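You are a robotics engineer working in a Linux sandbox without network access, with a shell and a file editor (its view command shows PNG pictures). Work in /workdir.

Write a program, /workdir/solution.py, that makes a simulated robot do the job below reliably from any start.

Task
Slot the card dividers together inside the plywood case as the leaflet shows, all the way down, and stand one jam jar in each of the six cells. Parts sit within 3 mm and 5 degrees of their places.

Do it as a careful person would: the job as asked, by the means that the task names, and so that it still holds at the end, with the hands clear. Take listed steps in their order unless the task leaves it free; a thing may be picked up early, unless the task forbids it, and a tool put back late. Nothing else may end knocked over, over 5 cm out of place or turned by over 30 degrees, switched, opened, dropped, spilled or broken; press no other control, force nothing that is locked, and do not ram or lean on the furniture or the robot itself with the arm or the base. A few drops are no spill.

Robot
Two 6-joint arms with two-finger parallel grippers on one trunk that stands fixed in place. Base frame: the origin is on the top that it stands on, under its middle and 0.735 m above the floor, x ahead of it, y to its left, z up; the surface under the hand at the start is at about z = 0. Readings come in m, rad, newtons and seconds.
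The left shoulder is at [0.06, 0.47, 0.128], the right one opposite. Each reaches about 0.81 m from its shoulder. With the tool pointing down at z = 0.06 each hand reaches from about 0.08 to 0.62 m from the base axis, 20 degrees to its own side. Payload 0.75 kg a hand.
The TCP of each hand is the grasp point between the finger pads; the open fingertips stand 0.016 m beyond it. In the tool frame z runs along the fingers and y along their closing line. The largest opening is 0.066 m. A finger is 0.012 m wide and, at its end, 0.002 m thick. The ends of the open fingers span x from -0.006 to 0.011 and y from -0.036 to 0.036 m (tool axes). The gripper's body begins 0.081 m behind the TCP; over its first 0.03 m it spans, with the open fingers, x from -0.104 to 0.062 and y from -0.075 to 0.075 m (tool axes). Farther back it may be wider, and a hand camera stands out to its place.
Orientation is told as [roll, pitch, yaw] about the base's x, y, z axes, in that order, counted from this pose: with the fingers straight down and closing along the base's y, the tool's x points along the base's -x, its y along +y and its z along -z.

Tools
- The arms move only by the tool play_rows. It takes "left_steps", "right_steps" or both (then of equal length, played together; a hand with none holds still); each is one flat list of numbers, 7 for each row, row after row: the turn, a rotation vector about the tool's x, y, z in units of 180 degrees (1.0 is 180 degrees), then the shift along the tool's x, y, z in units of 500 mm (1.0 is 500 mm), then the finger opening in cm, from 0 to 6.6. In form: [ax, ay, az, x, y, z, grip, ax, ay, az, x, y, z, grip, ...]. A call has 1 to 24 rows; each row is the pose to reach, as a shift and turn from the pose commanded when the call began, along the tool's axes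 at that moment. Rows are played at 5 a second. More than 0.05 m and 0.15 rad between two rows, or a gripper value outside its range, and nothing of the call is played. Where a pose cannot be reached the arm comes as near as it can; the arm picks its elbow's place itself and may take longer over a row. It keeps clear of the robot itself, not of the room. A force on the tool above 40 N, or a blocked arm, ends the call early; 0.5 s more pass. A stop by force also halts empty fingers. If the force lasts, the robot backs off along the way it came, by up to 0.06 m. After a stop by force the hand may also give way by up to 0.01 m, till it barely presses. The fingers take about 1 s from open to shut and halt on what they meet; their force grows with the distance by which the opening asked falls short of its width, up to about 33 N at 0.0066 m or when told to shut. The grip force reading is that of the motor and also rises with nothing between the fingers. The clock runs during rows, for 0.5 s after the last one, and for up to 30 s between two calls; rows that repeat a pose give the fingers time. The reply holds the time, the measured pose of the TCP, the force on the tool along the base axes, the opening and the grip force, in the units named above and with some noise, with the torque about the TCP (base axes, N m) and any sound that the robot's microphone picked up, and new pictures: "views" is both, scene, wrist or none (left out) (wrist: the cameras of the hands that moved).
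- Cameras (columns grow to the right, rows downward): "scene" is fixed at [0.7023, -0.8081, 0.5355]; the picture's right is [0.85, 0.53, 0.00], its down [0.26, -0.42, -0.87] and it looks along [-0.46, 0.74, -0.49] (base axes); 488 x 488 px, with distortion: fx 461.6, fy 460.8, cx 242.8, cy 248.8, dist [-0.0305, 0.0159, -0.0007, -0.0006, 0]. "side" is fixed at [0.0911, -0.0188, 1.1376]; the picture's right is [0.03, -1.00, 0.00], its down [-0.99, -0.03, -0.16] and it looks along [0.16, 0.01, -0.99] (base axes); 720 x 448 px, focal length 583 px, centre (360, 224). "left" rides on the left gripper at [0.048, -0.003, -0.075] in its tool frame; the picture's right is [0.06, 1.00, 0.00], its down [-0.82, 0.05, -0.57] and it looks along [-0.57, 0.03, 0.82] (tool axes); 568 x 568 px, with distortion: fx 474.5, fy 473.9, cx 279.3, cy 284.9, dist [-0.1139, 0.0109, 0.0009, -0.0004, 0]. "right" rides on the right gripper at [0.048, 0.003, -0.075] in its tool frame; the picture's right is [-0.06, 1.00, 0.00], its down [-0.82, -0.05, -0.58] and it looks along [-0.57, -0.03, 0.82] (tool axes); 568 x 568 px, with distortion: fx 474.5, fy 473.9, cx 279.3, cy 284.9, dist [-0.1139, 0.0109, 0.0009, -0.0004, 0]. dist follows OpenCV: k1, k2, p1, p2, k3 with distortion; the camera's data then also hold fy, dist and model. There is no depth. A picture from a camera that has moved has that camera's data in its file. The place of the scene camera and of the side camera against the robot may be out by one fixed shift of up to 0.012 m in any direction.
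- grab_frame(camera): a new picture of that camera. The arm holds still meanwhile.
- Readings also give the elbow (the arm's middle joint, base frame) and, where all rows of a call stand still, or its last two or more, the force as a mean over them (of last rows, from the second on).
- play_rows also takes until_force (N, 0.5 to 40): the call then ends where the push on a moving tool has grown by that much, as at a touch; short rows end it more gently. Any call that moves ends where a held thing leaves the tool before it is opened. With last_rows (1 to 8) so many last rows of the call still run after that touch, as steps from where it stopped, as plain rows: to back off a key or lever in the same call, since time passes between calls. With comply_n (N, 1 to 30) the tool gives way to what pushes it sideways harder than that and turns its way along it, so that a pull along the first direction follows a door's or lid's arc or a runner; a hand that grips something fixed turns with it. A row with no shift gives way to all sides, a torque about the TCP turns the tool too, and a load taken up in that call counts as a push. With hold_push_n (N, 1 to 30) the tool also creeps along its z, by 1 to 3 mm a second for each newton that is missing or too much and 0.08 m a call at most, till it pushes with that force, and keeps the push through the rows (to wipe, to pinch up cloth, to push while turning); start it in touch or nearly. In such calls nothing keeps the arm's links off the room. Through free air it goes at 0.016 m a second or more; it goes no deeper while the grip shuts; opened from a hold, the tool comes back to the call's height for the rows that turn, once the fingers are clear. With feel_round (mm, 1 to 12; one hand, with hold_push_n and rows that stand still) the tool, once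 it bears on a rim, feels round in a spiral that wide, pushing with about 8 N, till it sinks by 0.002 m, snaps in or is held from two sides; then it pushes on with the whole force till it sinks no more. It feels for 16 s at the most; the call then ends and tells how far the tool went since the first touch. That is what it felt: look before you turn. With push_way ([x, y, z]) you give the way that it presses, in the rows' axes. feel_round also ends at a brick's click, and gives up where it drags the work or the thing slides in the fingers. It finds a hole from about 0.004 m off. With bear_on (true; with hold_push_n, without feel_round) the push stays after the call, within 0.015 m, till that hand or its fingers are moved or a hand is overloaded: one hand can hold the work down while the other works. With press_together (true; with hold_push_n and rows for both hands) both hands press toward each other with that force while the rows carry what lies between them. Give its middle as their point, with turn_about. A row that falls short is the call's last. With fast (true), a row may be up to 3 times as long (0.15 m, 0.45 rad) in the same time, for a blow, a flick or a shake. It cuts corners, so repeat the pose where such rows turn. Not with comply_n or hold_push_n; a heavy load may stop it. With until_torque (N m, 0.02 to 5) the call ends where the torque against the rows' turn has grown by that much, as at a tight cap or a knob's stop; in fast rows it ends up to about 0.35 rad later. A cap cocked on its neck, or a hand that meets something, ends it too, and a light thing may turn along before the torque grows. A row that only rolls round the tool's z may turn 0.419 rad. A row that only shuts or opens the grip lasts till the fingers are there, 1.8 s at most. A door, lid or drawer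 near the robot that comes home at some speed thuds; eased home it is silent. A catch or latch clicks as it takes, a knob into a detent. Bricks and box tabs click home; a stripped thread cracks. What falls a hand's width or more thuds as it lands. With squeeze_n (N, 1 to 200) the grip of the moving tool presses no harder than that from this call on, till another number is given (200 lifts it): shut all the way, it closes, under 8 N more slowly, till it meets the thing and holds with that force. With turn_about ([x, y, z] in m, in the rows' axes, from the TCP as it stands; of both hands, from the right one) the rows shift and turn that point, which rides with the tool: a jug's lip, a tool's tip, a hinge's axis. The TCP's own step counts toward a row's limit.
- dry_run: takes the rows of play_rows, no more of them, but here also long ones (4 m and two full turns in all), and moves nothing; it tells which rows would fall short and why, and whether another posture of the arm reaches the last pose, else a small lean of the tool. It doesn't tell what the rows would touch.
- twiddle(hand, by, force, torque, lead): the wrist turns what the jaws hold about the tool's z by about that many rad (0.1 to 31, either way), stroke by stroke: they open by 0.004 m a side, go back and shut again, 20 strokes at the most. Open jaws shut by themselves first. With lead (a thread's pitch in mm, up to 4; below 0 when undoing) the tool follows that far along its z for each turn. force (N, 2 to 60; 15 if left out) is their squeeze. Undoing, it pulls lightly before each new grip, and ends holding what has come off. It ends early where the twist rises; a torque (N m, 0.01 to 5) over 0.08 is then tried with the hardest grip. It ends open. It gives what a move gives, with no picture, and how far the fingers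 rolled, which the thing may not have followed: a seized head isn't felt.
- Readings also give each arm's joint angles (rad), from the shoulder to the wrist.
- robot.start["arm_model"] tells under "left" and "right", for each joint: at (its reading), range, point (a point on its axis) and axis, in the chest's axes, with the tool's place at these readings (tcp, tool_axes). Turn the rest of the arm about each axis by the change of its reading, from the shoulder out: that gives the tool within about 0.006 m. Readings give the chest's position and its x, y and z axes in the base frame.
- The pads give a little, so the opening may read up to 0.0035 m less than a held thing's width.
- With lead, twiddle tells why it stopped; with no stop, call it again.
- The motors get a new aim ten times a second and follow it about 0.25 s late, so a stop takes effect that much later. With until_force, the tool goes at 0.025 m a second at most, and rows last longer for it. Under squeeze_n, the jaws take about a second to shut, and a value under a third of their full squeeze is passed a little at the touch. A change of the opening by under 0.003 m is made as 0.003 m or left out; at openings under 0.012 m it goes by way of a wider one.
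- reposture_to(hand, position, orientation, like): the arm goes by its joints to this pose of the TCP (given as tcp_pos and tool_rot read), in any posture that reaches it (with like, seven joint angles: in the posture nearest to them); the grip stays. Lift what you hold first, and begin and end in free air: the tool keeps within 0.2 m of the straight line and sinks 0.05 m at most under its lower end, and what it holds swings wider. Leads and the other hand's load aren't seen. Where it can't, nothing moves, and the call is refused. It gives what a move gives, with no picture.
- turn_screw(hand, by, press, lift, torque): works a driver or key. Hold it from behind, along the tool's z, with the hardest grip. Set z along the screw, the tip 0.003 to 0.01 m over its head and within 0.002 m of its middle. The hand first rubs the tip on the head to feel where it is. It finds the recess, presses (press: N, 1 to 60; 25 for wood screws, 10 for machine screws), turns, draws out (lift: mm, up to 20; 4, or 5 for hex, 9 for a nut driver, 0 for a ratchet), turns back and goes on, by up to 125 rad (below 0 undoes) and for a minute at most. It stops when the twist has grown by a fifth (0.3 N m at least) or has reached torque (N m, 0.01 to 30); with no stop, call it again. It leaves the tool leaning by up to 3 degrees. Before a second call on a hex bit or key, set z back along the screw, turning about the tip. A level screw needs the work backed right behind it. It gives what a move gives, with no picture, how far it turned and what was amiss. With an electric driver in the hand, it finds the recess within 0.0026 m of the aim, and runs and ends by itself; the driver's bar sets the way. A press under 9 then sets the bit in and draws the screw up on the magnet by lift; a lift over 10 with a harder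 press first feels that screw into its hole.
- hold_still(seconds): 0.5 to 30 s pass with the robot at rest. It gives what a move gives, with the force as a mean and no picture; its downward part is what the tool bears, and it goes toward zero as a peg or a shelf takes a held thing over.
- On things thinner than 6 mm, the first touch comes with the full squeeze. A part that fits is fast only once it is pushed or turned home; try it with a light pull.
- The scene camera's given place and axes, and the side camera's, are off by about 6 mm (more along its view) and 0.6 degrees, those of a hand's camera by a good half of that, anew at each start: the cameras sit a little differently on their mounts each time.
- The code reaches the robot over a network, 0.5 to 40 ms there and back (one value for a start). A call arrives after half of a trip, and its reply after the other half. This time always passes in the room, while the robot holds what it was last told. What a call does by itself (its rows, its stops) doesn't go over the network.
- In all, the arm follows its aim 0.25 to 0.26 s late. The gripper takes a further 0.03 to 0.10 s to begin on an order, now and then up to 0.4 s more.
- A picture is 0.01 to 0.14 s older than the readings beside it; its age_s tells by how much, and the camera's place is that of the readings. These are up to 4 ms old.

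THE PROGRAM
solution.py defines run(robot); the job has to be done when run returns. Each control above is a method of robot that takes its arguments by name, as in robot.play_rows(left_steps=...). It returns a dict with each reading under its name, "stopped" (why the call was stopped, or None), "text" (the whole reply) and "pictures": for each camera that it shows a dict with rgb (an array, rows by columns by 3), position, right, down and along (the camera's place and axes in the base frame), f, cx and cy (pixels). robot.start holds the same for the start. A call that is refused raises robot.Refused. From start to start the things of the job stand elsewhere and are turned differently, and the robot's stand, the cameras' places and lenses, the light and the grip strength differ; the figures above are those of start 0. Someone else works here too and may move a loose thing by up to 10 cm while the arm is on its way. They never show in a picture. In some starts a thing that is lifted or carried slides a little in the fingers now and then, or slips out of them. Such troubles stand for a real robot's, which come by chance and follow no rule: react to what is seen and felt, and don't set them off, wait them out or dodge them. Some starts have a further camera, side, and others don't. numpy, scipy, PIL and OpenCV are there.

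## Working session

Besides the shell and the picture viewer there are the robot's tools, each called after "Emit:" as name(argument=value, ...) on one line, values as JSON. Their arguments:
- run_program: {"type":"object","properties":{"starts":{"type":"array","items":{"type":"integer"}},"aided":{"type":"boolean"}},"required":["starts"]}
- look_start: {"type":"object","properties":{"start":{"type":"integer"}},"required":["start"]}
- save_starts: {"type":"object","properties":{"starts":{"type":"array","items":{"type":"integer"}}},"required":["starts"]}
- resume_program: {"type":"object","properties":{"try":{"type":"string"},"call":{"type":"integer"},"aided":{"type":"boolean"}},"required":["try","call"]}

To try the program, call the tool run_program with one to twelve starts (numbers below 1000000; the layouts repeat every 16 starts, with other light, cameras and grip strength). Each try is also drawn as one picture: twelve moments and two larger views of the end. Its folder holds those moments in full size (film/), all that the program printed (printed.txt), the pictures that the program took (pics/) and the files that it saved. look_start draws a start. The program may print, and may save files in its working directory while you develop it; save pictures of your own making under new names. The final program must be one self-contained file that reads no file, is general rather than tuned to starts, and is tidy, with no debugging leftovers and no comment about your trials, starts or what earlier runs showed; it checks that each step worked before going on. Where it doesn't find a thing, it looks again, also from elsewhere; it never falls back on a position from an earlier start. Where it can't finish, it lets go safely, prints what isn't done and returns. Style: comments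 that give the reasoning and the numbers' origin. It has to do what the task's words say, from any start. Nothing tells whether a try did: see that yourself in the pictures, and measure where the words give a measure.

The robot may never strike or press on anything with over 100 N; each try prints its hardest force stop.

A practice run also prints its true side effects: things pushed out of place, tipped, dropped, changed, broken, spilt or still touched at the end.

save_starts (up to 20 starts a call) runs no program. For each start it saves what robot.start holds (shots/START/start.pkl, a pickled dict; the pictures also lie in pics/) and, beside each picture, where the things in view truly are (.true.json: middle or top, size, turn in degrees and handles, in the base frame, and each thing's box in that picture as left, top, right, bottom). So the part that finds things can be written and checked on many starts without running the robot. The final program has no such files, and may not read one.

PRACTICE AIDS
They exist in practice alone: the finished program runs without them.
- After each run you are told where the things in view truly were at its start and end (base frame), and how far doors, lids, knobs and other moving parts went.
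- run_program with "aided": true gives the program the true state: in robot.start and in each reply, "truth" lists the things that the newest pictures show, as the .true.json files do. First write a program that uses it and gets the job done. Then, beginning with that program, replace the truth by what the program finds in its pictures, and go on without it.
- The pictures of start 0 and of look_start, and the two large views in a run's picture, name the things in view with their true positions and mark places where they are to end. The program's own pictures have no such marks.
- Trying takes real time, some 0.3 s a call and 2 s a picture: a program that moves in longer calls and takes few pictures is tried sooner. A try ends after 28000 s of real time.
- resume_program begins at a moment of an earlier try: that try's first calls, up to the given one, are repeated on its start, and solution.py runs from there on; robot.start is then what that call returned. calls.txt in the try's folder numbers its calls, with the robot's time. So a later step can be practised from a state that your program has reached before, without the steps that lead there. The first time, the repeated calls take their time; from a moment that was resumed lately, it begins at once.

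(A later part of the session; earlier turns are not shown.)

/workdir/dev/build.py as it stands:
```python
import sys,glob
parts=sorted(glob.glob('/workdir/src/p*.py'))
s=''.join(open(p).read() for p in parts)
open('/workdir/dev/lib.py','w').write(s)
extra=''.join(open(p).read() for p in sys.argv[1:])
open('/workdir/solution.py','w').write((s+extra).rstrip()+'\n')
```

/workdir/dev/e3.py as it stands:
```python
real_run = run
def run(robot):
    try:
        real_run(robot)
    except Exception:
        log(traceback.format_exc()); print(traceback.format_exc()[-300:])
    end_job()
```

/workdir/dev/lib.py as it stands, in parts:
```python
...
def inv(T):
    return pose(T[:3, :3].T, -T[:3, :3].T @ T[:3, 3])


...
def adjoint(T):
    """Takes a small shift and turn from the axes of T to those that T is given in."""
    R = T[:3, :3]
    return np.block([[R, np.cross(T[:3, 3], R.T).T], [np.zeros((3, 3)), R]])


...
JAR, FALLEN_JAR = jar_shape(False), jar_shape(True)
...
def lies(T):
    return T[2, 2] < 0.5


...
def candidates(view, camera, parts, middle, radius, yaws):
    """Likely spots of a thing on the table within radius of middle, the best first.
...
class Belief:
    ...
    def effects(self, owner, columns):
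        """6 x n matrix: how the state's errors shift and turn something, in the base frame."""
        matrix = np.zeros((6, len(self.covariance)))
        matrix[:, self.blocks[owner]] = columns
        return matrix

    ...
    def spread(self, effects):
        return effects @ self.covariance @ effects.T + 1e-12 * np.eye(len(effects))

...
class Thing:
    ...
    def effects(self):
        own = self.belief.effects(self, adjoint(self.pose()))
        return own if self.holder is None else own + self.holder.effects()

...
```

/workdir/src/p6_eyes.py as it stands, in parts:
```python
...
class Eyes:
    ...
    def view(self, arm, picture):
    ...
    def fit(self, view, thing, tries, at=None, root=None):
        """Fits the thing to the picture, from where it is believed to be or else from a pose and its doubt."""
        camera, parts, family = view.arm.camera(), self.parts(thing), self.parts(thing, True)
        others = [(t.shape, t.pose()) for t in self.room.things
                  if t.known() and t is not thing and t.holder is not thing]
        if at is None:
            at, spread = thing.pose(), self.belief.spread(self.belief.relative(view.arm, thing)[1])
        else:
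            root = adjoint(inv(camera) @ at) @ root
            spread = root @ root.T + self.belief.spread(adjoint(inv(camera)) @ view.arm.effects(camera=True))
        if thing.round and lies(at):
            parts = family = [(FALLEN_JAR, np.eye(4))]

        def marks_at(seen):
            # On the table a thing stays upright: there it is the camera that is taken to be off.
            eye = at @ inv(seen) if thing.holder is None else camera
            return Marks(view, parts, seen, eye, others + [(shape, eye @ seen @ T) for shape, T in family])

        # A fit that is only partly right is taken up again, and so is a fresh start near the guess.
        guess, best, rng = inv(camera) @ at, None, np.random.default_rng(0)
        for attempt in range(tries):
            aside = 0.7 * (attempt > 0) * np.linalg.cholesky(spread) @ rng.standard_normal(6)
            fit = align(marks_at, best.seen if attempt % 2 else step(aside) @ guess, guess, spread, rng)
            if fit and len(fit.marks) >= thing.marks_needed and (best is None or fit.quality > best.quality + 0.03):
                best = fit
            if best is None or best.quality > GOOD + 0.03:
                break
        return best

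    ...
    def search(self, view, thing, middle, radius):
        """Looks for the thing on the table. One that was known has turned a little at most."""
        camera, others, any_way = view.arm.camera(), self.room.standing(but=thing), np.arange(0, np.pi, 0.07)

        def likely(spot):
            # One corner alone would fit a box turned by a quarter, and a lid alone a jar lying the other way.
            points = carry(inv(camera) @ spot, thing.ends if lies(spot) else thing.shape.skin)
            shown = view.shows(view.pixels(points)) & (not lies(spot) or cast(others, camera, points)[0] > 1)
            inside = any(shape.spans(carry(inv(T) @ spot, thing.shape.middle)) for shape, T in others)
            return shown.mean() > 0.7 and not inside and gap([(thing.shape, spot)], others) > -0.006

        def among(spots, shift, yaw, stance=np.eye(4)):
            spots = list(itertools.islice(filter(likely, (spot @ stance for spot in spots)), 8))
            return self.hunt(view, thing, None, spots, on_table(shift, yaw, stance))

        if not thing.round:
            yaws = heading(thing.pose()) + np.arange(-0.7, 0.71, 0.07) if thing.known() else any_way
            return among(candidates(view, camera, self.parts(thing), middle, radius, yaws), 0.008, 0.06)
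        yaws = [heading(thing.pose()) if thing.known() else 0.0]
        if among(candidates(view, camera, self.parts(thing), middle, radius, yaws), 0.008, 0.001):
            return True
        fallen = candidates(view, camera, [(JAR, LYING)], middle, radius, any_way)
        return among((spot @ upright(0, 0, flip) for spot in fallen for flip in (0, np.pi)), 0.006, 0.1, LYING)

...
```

```bash
cd /workdir; grep -n "jar" runs/012_start0/log.txt | sed -n 1,100p | cut -c1-150; cat dev/sv.py dev/util.py
```

```text
24:  v22 l hunt jar#10: False n 33 q 0.25  (8) 
25:  v22 l hunt jar#10: False n 34 q 0.46  (8) 
28:  v23 r hunt jar#10: True n 26 q 0.79  (8) [179.4 -4.6 -0.0]
29:  v23 r hunt jar#11: False n 15 q 0.22  (8) 
30:  v23 r hunt jar#11: False - (8) 
33:  v24 l hunt jar#11: False n 37 q 0.25  (8) 
34:  v24 l hunt jar#11: False n 28 q 0.61  (8) 
35:  v25 l hunt jar#11: False n 39 q 0.17  (8) 
36:  v25 l hunt jar#11: False n 30 q 0.30  (8) 
37:  v26 r hunt jar#11: True n 39 q 0.83  (8) [354.8 -318.8 -0.0]
38:  v26 r hunt jar#12: True n 39 q 0.83  (8) [224.0 -291.6 -0.0]
39:  v26 r hunt jar#13: False n 21 q 0.21  (8) 
40:  v26 r hunt jar#13: False - (8) 
41:  v27 r hunt jar#13: True n 44 q 0.94  (5) [98.3 -261.4 0.1]
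42:  v27 r hunt jar#14: False n 32 q 0.26  (4) 
43:  v28 l hunt jar#14: False n 38 q 0.24  (8) 
44:  v28 l hunt jar#14: False n 27 q 0.10  (4) 
45:  v29 r hunt jar#14: False n 16 q 0.32  (8) 
46:  v29 r hunt jar#14: False n 17 q 0.15  (8) 
47:  v30 l hunt jar#14: False n 31 q 0.24  (8) 
48:  v30 l hunt jar#14: False n 22 q 0.08  (8) 
49:  v31 r hunt jar#14: True n 31 q 0.88  (8) [433.0 -454.3 -0.0]
50:  v31 r hunt jar#15: False n 30 q 0.52  (7) 
51:  v31 r hunt jar#15: False n 24 q 0.11  (6) 
52:  v32 l hunt jar#15: False - (8) 
53:  v32 l hunt jar#15: False n 16 q 0.11  (8) 
54:  v33 r hunt jar#15: False n 39 q 0.05  (4) 
55:  v33 r hunt jar#15: False n 23 q 0.12  (8) 
56:  v34 l hunt jar#15: False n 33 q 0.36  (8) 
57:  v34 l hunt jar#15: False n 18 q 0.48  (8) 
58:  v35 l hunt jar#15: False n 28 q 0.29  (8) 
59:  v35 l hunt jar#15: False n 20 q 0.26  (6) 
60:  v36 r hunt jar#15: False n 27 q 0.33  (8) 
61:  v36 r hunt jar#15: False n 25 q 0.32  (8) 
62:  v37 l hunt jar#15: False n 32 q 0.31  (8) 
63:  v37 l hunt jar#15: False n 23 q 0.62  (8) 
64:  v38 l hunt jar#15: False n 38 q 0.34  (8) 
65:  v38 l hunt jar#15: False n 24 q 0.19  (8) 
66:  v39 r hunt jar#15: False n 20 q 0.30  (8) 
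67:  v39 r hunt jar#15: False - (8) 
68:  v40 r hunt jar#15: False n 30 q 0.36  (4) 
69:  v40 r hunt jar#15: False - (2) 
70:  v41 l hunt jar#15: False n 38 q 0.24  (8) 
71:  v41 l hunt jar#15: False - (8) 
72:  v42 r hunt jar#15: True n 38 q 0.88  (8) [548.5 -278.1 -0.0]
73:  v43 r track jar#11: True n 76 q 0.90 s 0 [0.3 -0.0 0.1 0.1 -0.0 0.1]
74:  v44 r track jar#11: True n 76 q 0.92 s 0 [-0.1 -0.2 0.1 0.3 -0.1 -0.0]
75:CLOSE right jar#11 +0/-0.00/73 @161 t300 r245
78:  v45 r hunt jar#11: False n 39 q 0.43  (8) 
79:  v45 r hunt jar#11: True n 29 q 0.75  (8) [372.2 -351.8 27.0]
80:LIES jar#11 [392.6 -390.7 27.0] [464.1 -885.8 -0.0] @174 t324 r268
81:  v46 r track jar#11: True n 88 q 0.65 s 1 [0.8 -2.0 0.6 -14.3 0.2 0.3]
82:  v47 r track jar#11: False n 81 q 0.49 s 0 [-0.4 -0.1 0.1 -1.3 -0.0 -0.0]
83:  v47 r hunt jar#11: False n 123 q 0.12 s 66778 [26.6 -21.3 34.9 -2216.5 -11.2 2216.3] (1) 
84:  v47 r hunt jar#11: False n 48 q 0.12 s 3771 [-0.3 16.8 47.8 1569.8 -0.3 0.3] (2) 
85:  v48 r hunt jar#11: False n 38 q 0.37 s 348197 [26.7 -32.7 53.5 -2216.5 -11.0 2216.0] (8) 
86:  v48 r hunt jar#11: True n 29 q 0.75 s 0 [-0.1 1.6 -0.6 16.4 0.3 -0.4] (8) [370.7 -352.8 26.7]
87:Trying again: the jar wasn't seen where it had been.
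88:  v49 r track jar#11: False n 78 q 0.54 s 0 [0.3 -0.1 0.2 -1.3 0.0 0.0]
89:  v49 r hunt jar#11: False n 110 q 0.12 s 13906 [26.7 -10.1 36.5 -2217.3 -9.4 2217.1] (1) 
90:  v50 r hunt jar#11: False n 38 q 0.39 s 223676 [26.7 -32.3 54.2 -2217.5 -9.1 2217.0] (8) 
91:  v50 r hunt jar#11: True n 29 q 0.69 s 0 [-0.2 1.6 -0.2 17.3 0.2 -0.3] (8) [370.9 -352.4 26.7]
92:Trying again: the jar wasn't seen where it had been.
93:  v51 r track jar#11: True n 80 q 0.57 s 0 [0.5 -0.3 0.4 0.1 0.2 0.0]
94:  v52 r track jar#11: False n 80 q 0.48 s 0 [-0.3 -0.1 0.0 -0.3 -0.0 0.0]
95:  v53 r hunt jar#11: False n 38 q 0.44 s 389721 [26.6 -33.7 54.4 -2219.5 -4.5 2218.9] (8) 
96:  v53 r hunt jar#11: True n 29 q 0.72 s 0 [-0.3 0.3 -0.2 16.2 0.0 -0.2] (8) [370.8 -352.9 26.6]
97:Trying again: the jar wasn't seen where it had been.
98:  v54 r track jar#11: True n 76 q 0.57 s 0 [0.3 -0.0 0.4 -1.3 -0.1 0.0]
99:  v55 r track jar#11: False n 81 q 0.48 s 0 [-0.1 0.0 -0.1 0.2 -0.1 -0.0]
100:  v55 r hunt jar#11: False n 116 q 0.13 s 77251 [26.4 -21.2 36.7 -2219.2 -5.7 2218.6] (1) 
101:  v56 r hunt jar#11: False n 38 q 0.39 s 402957 [26.5 -32.5 52.7 -2219.1 -5.5 2218.5] (8) 
102:  v56 r hunt jar#11: True n 29 q 0.69 s 1 [-0.4 2.1 -1.4 17.9 0.1 -0.4] (8) [370.9 -352.8 26.5]
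103:Trying again: the jar wasn't seen where it had been.
104:  v57 r track jar#11: True n 88 q 0.65 s 0 [0.2 -0.2 -0.1 -0.6 0.1 -0.0]
105:  v58 r track jar#11: False n 81 q 0.50 s 0 [-0.3 -0.0 0.1 -1.0 -0.0 -0.1]
106:  v58 r hunt jar#11: False n 48 q 0.12 s 4159 [-0.6 17.3 49.7 1549.2 -0.4 0.2] (2) 
107:  v59 r hunt jar#11: False n 38 q 0.39 s 411039 [26.4 -33.3 53.8 -2219.2 -5.4 2218.6] (8) 
108:  v59 r hunt jar#11: True n 29 q 0.69 s 0 [-0.5 0.7 -0.3 14.8 0.0 -0.2] (8) [370.7 -352.7 26.4]
109:Trying again: the jar wasn't seen where it had been.
110:  v60 r track jar#11: True n 83 q 0.60 s 0 [0.2 -0.1 -0.0 0.1 -0.1 -0.0]
111:  v61 r track jar#11: False n 79 q 0.50 s 0 [-0.3 -0.1 0.1 -0.9 -0.1 -0.0]
112:  v61 r hunt jar#11: False n 111 q 0.16 s 79660 [26.3 -21.5 39.9 -2217.4 -9.3 2216.9] (1) 
113:  v62 r hunt jar#11: False n 38 q 0.37 s 421080 [26.4 -33.3 53.7 -2217.4 -9.2 2216.9] (8) 
114:  v62 r hunt jar#11: True n 29 q 0.72 s 0 [-0.5 0.5 -0.5 12.5 -0.0 -0.2] (8) [370.6 -352.6 26.4]
115:FAILED the jar wasn't seen where it had been
116:  v63 r track jar#12: True n 75 q 0.90 s 0 [-0.0 -0.1 0.1 0.1 -0.1 0.0]
117:  v64 r track jar#12: True n 75 q 0.92 s 0 [0.2 0.0 0.1 0.1 0.1 0.0]
118:CLOSE right jar#12 +0/-0.00/73 @247 t438 r368
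120:  v65 r hunt jar#12: False n 18 q 0.24  (8) 
121:  v65 r hunt jar#12: False n 16 q 0.58  (8) 
122:  v66 r hunt jar#12: False n 38 q 0.29  (8) 
123:  v66 r hunt jar#12: True n 23 q 0.85  (8) [245.3 -220.4 27.0]
124:LIES jar#12 [211.6 -192.2 27.0] [-766.4 642.3 -0.0] @266 t475 r399
125:  v67 r track jar#12: True n 90 q 0.84 s 0 [-0.3 -0.8 -1.0 -13.5 0.3 -0.0]
126:  v68 r track jar#12: True n 138 q 0.78 s 0 [-0.4 -0.4 0.1 -4.1 0.7 0.0]
127:CLOSE right jar#12 +10/-0.70/32 @273 t489 r409
129:SET right jar#12  [127.5 -77.3] +10/-0.69/32 @280 t502 r427
130:  v69 r track jar#13: True n 75 q 0.88 s 8 [-7.1 1.1 -0.2 0.2 0.2 -0.4]
131:  v70 r track jar#13: True n 75 q 0.91 s 0 [-0.0 0.4 -0.3 -0.1 -0.0 0.1]
from util import *
# usage: sv.py run n[:thing,thing] ... ; env SC, K, W (wire)
import os
ims=[]
for a in sys.argv[2:]:
    n,*names=a.split(':'); job,v=load(sys.argv[1],int(n)); r=job.room
    ts=[]
    for nm in (names[0].split(',') if names else []):
        if nm=='held': ts+=[x.load for x in r.arms if x.load]
        elif nm.isdigit(): ts.append(r.things[int(nm)])
        elif nm=='all': ts+=[t for t in r.things if t.known()]
    fs=[job.eyes.fit(v,t,3) for t in ts]
    wire=(v.arm.other.parts()+v.arm.parts()[:2]) if os.environ.get('W') else ()
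    ims.append(draw(v,fs,float(os.environ.get('SC',1.2)),'%s%s '%(v.arm.side[0],n)+' '.join('%.2f'%f.quality for f in fs if f),wire,not os.environ.get('W')))
sheet(ims,min(len(ims),int(os.environ.get('K',3))))
import sys,pickle,time,glob,json; sys.path.insert(0,'/workdir/dev')
from lib import *
np.set_printoptions(linewidth=200,suppress=True,precision=2)
class Fake:
    def __init__(s,start): s.start=start
def rundir(r):
    return sorted(glob.glob(f'/workdir/runs/{r}*'))[0]
_jobs={}
def load(run,n):
    d=rundir(run)
    if d not in _jobs: _jobs[d]=Job(Fake(pickle.load(open(d+'/start.pkl','rb'))))
    job=_jobs[d]; r=job.room; v=pickle.load(open(d+'/v%03d.pkl'%n,'rb')); s=v['snap']
    who=lambda h: None if h is None else getattr(r,h) if isinstance(h,str) else r.things[h]
    r.belief.covariance=s['cov'].copy(); r.belief.blocks={who(o):slice(a,b) for o,a,b in s['blocks']}
    for a in r.arms:
        for k,x in s['arms'][a.side].items(): setattr(a,k,who(x) if k=='load' else x)
    for t,(h,l) in zip(r.things,s['things']): t.holder,t.local=who(h),l
    for t,m in zip(r.things,s.get('marks',[t.holder in job.racks for t in r.things])): t.landmark=m
    r.keep_out[1:]=[(Shape().hull(p,spacing=1).finish(),T) for p,T in s.get('wedge',[])]
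    view=job.eyes.view(who(v['side']),dict(v['pic'],rgb=cv2.imdecode(v['png'],1))); view.truth=v['truth']; view.n=n
    return job,view
def draw(view,fits=(),sc=1.5,label='',wire=(),mask=True):
    im=view.rgb.copy()
    if mask: im[~view.free]=im[~view.free]//4*3+np.array([0,0,40],np.uint8)
    im=cv2.resize(im,None,fx=sc,fy=sc,interpolation=cv2.INTER_CUBIC)
    P=lambda u: tuple(np.rint(((u+.5)*sc-.5)*8).astype(int).tolist())
    for f in fits:
        if f is None: continue
        seen,m=f.seen,f.marks
        for u,o,g in zip(view.pixels(carry(seen,m.points)),m.found,m.agreeing(seen)):
            cv2.circle(im,P(u),int(6*min(sc,2.2)),(0,255,0) if g else (255,255,0) if o else (255,0,0),-1,cv2.LINE_AA,3)
    back=inv(view.arm.camera())
    for shape,T in wire:
        p=carry(back@T,shape.skin); p=p[p[:,2]>.02]
        for u in view.pixels(p): cv2.circle(im,P(u),int(5*sc),(0,255,255),-1,cv2.LINE_AA,3)
    im=np.ascontiguousarray(np.rot90(im,2)); cv2.putText(im,label,(5,20),0,0.6,(255,0,255),2); return im
def sheet(ims,k,path='/workdir/dev/v.png'):
    ims=list(ims)
    while len(ims)%k: ims.append(ims[0]*0)
    cv2.imwrite(path,np.vstack([np.hstack(ims[i:i+k]) for i in range(0,len(ims),k)])[...,::-1])
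def restore(run,s=None):
    d=rundir(run); job=Job(Fake(pickle.load(open(d+'/start.pkl','rb')))); r=job.room; s=s or pickle.load(open(d+'/end.pkl','rb'))
    who=lambda h: None if h is None else getattr(r,h) if isinstance(h,str) else r.things[h]
    r.belief.covariance=s['cov'].copy(); r.belief.blocks={who(o):slice(a,b) for o,a,b in s['blocks']}
    for a in r.arms:
        for k,x in s['arms'][a.side].items(): setattr(a,k,who(x) if k=='load' else x)
    for t,(h,l) in zip(r.things,s['things']): t.holder,t.local=who(h),l
    for k,v in s['seats'].items(): who(k).seat=v
    for t,m in zip(r.things,s.get('marks',[])): t.landmark=m
    r.keep_out[1:]=[(Shape().hull(p,spacing=1).finish(),T) for p,T in s.get('wedge',[])]
    return job
```

```bash
cd /workdir/dev; python3 sv.py 012_start0 46:11 47:11 52:11 67:12 68:12 45:11
```

```text
Traceback (most recent call last):
  File "/workdir/dev/sv.py", line 12, in <module>
    fs=[job.eyes.fit(v,t,3) for t in ts]
        ~~~~~~~~~~~~^^^^^^^
  File "/workdir/dev/lib.py", line 1023, in fit
    at, spread = thing.pose(), self.belief.spread(self.belief.relative(view.arm, thing)[1])
                                                  ~~~~~~~~~~~~~~~~~~~~^^^^^^^^^^^^^^^^^
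  File "/workdir/dev/lib.py", line 592, in relative
    return back @ thing.pose(), adjoint(back) @ (thing.effects() - arm.effects(q, camera=True))
           ~~~~~^~~~~~~~~~~~~~
ValueError: matmul: Input operand 1 does not have enough dimensions (has 0, gufunc core with signature (n?,k),(k,m?)->(n?,m?) requires 1)
```

View /workdir/dev/v.png

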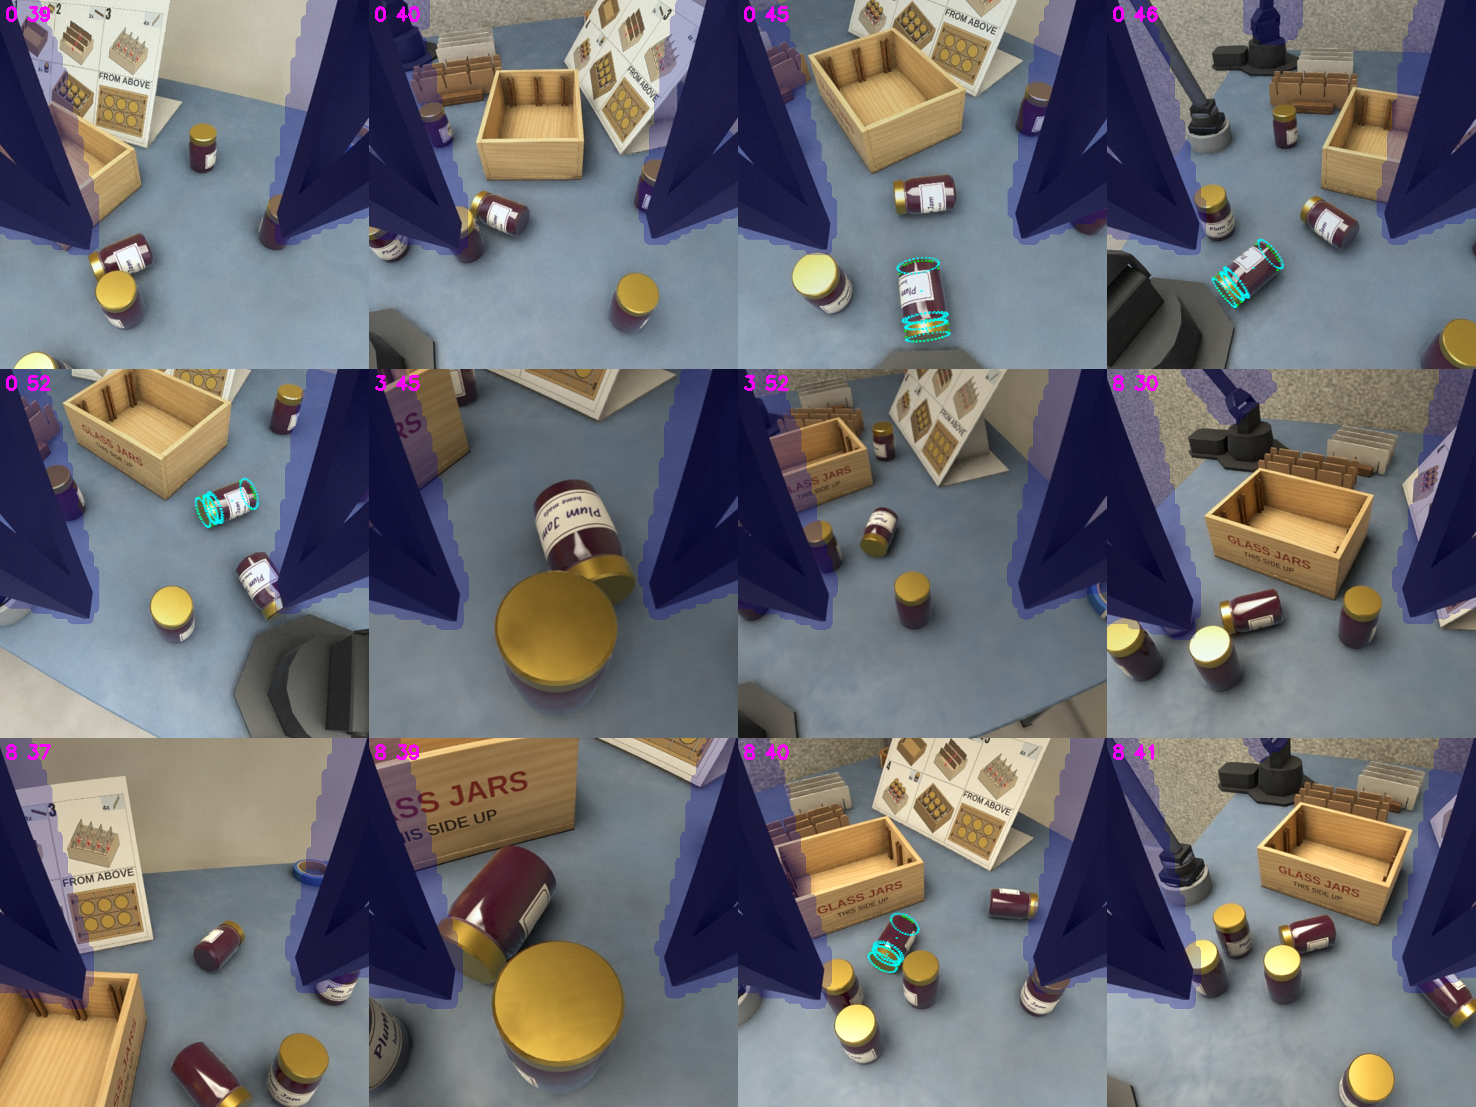

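```bash
cd /workdir/dev; SC=0.9 python3 sv.py 012_start0 46:11 47:11 52:11 67:12 68:12 48:11
```

```text
(no output)
```

View /workdir/dev/v.png

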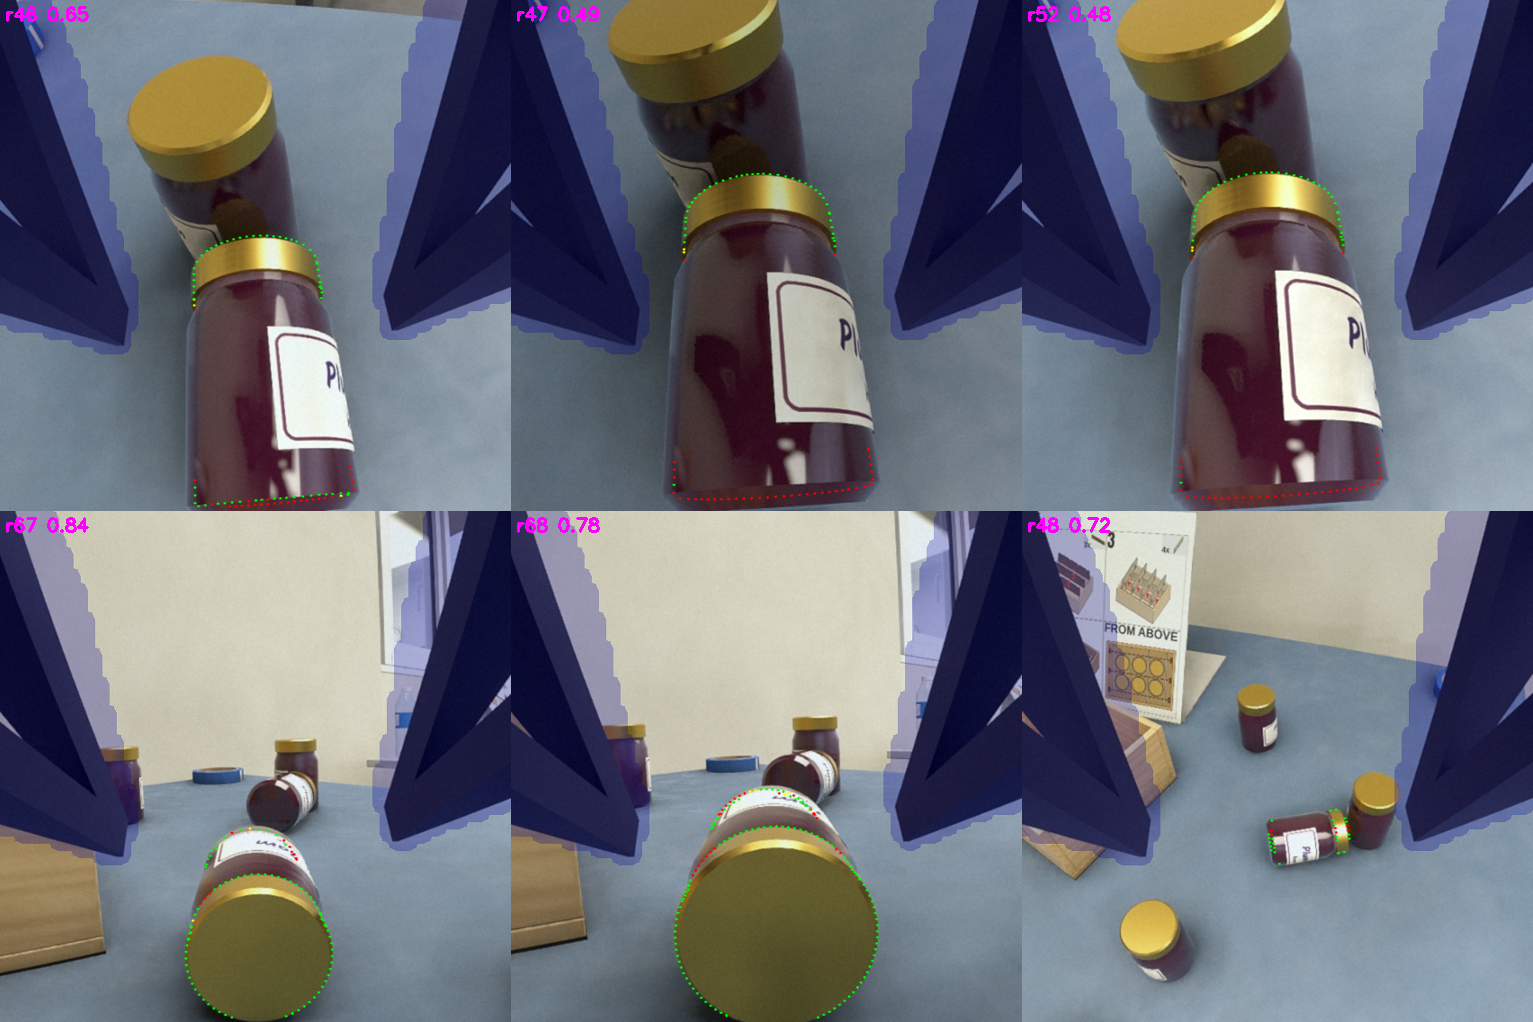

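```bash
cd /workdir; grep -n "jar\|!\[" runs/012_start8/log.txt | sed -n 12,60p | cut -c1-170
```

```text
54:  v38 l hunt jar#14: False n 24 q 0.37  (8) 
55:  v39 r hunt jar#14: True n 39 q 0.93  (8) [394.9 -299.9 -0.0]
56:  v39 r hunt jar#15: True n 25 q 0.82  (8) [147.9 -195.9 0.0]
57:  v40 r track jar#11: True n 76 q 0.94 s 0 [0.5 -1.3 -0.8 -0.2 0.3 0.1]
58:  v41 r track jar#11: True n 85 q 0.93 s 0 [-0.1 0.2 -0.3 -0.4 0.1 0.0]
59:CLOSE right jar#11 +2/+0.28/73 @147 t290 r241
61:  ![153 play_rows] stopped in row 9 (right hand): the held thing left the tool; the commanded pose is now the measured one
63:  v42 r hunt jar#11: True n 38 q 0.85  (8) [431.6 -73.4 -0.0]
64:  v43 r track jar#11: True n 76 q 0.92 s 0 [-0.7 1.0 -0.4 -0.2 -0.1 -0.2]
65:  v44 r track jar#11: True n 87 q 0.93 s 0 [0.1 0.0 -0.3 0.0 0.1 -0.0]
66:CLOSE right jar#11 +1/+0.14/73 @165 t316 r264
68:  ![174 play_rows] heard: thud
69:  v45 r hunt jar#11: False n 19 q 0.09  (8) 
70:  v45 r hunt jar#11: False - (8) 
71:  v46 r hunt jar#11: False n 40 q 0.19  (8) 
72:  v46 r hunt jar#11: False n 21 q 0.29  (8) 
73:  v47 r hunt jar#11: True n 28 q 0.84  (8) [350.7 -30.3 -0.0]
74:  v48 r track jar#11: False n 57 q 0.33 s 0 [1.2 0.3 -0.0 0.0 0.1 0.2]
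75:  v48 r hunt jar#11: False n 34 q 0.22 s 335 [65.3 91.1 -0.1 -0.1 0.1 0.1] (5) 
76:  v48 r hunt jar#11: False n 44 q 0.34 s 20410 [92.3 -49.0 27.0 -1777.5 708.4 1777.8] (2) 
77:  v49 r hunt jar#11: False n 16 q 0.11 s 1012 [175.7 -8.9 0.3 0.2 -0.8 -0.2] (8) 
78:  v49 r hunt jar#11: False - (8) 
79:  v50 r hunt jar#11: False n 20 q 0.26 s 189 [45.2 26.8 -0.2 -0.6 0.1 0.1] (8) 
80:  v50 r hunt jar#11: False n 24 q 0.33 s 58301 [63.5 -38.6 27.3 -1749.9 738.9 1751.7] (4) 
81:  v51 r hunt jar#11: True n 27 q 0.80 s 0 [1.3 -0.3 0.0 0.1 -0.1 0.1] (8) [351.8 -30.5 -0.0]
82:Trying again: the jar wasn't seen where it had been.
83:  v52 r track jar#11: False n 56 q 0.34 s 0 [0.0 0.5 -0.0 0.1 0.1 0.0]
84:  v52 r hunt jar#11: False n 34 q 0.22 s 490 [64.3 116.2 0.0 -0.1 0.1 0.1] (5) 
85:  v52 r hunt jar#11: False n 51 q 0.26 s 23222 [94.0 -44.3 27.0 -1824.4 651.6 1824.7] (2) 
86:  v53 r hunt jar#11: False n 16 q 0.05 s 417 [171.1 -11.4 0.1 -0.0 -0.3 -0.2] (8) 
87:  v53 r hunt jar#11: False - (8) 
88:  v54 r hunt jar#11: False n 21 q 0.33 s 209 [44.0 28.3 -0.2 -0.7 0.0 0.1] (8) 
89:  v54 r hunt jar#11: False n 24 q 0.33 s 62177 [62.4 -38.2 27.3 -1750.1 738.6 1751.8] (4) 
90:  v55 r hunt jar#11: True n 26 q 0.76 s 0 [0.1 -0.6 0.1 0.2 -0.3 0.1] (8) [352.0 -30.9 -0.1]
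91:Trying again: the jar wasn't seen where it had been.
92:  v56 r track jar#11: False n 56 q 0.34 s 0 [-0.2 1.0 0.0 0.1 0.0 -0.1]
93:  v56 r hunt jar#11: False n 35 q 0.21 s 328 [63.4 90.8 -0.0 -0.1 0.1 0.1] (5) 
94:  v56 r hunt jar#11: False n 53 q 0.27 s 24278 [90.9 -47.6 27.0 -1785.7 698.7 1786.0] (2) 
95:  v57 r hunt jar#11: False n 30 q 0.24 s 490 [-39.0 -60.3 0.1 0.1 -0.2 -0.0] (8) 
96:  v57 r hunt jar#11: False - (8) 
97:  v58 r hunt jar#11: False n 20 q 0.26 s 208 [43.9 29.3 -0.2 -0.6 0.1 0.1] (8) 
98:  v58 r hunt jar#11: False n 23 q 0.31 s 62543 [61.5 -36.9 27.3 -1757.6 730.1 1759.4] (4) 
99:  v59 r hunt jar#11: True n 27 q 0.77 s 0 [0.4 -0.0 0.1 0.1 -0.3 0.0] (8) [352.5 -30.9 -0.1]
100:Trying again: the jar wasn't seen where it had been.
101:  v60 r track jar#11: False n 57 q 0.35 s 0 [-0.5 1.0 -0.0 0.1 0.0 -0.1]
102:  v60 r hunt jar#11: False n 34 q 0.22 s 491 [64.6 118.4 0.1 -0.0 0.1 0.1] (5) 
103:  v60 r hunt jar#11: False n 31 q 0.35 s 141 [34.1 5.2 27.1 522.5 1506.6 -522.7] (2) 
104:  v61 r hunt jar#11: False n 30 q 0.15 s 255 [-38.7 -60.8 0.1 0.1 -0.2 -0.1] (8) 
105:  v61 r hunt jar#11: False - (8) 
```

```bash
cd /workdir; python3 - <<'E'
import re
p='src/p6_eyes.py'; s=open(p).read()
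old='''            spread = root @ root.T + self.belief.spread(adjoint(inv(camera)) @ view.arm.effects(camera=True))
        if thing.round and lies(at):
            parts = family = [(FALLEN_JAR, np.eye(4))]
'''
new='''            spread = root @ root.T + self.belief.spread(adjoint(inv(camera)) @ view.arm.effects(camera=True))
            if thing.round and lies(at):
                parts = family = [(FALLEN_JAR, np.eye(4))]
'''
assert old in s; s=s.replace(old,new)
old='''        if among(candidates(view, camera, self.parts(thing), middle, radius, yaws), 0.008, 0.001):
            return True
        fallen'''
new='''        stands = among(candidates(view, camera, self.parts(thing), middle, radius, yaws), 0.008, 0.001)
        if stands or thing.last is None:    # only a jar that was lost from the hand may have fallen over
            return stands
        fallen'''
assert old in s; s=s.replace(old,new)
open(p,'w').write(s)
E
python3 dev/build.py dev/dbg.py dev/e3.py; cd dev; SC=0.6 python3 sv.py 012_start0 46:11 47:11 52:11 67:12 68:12 48:11
```

```text
(no output)
```

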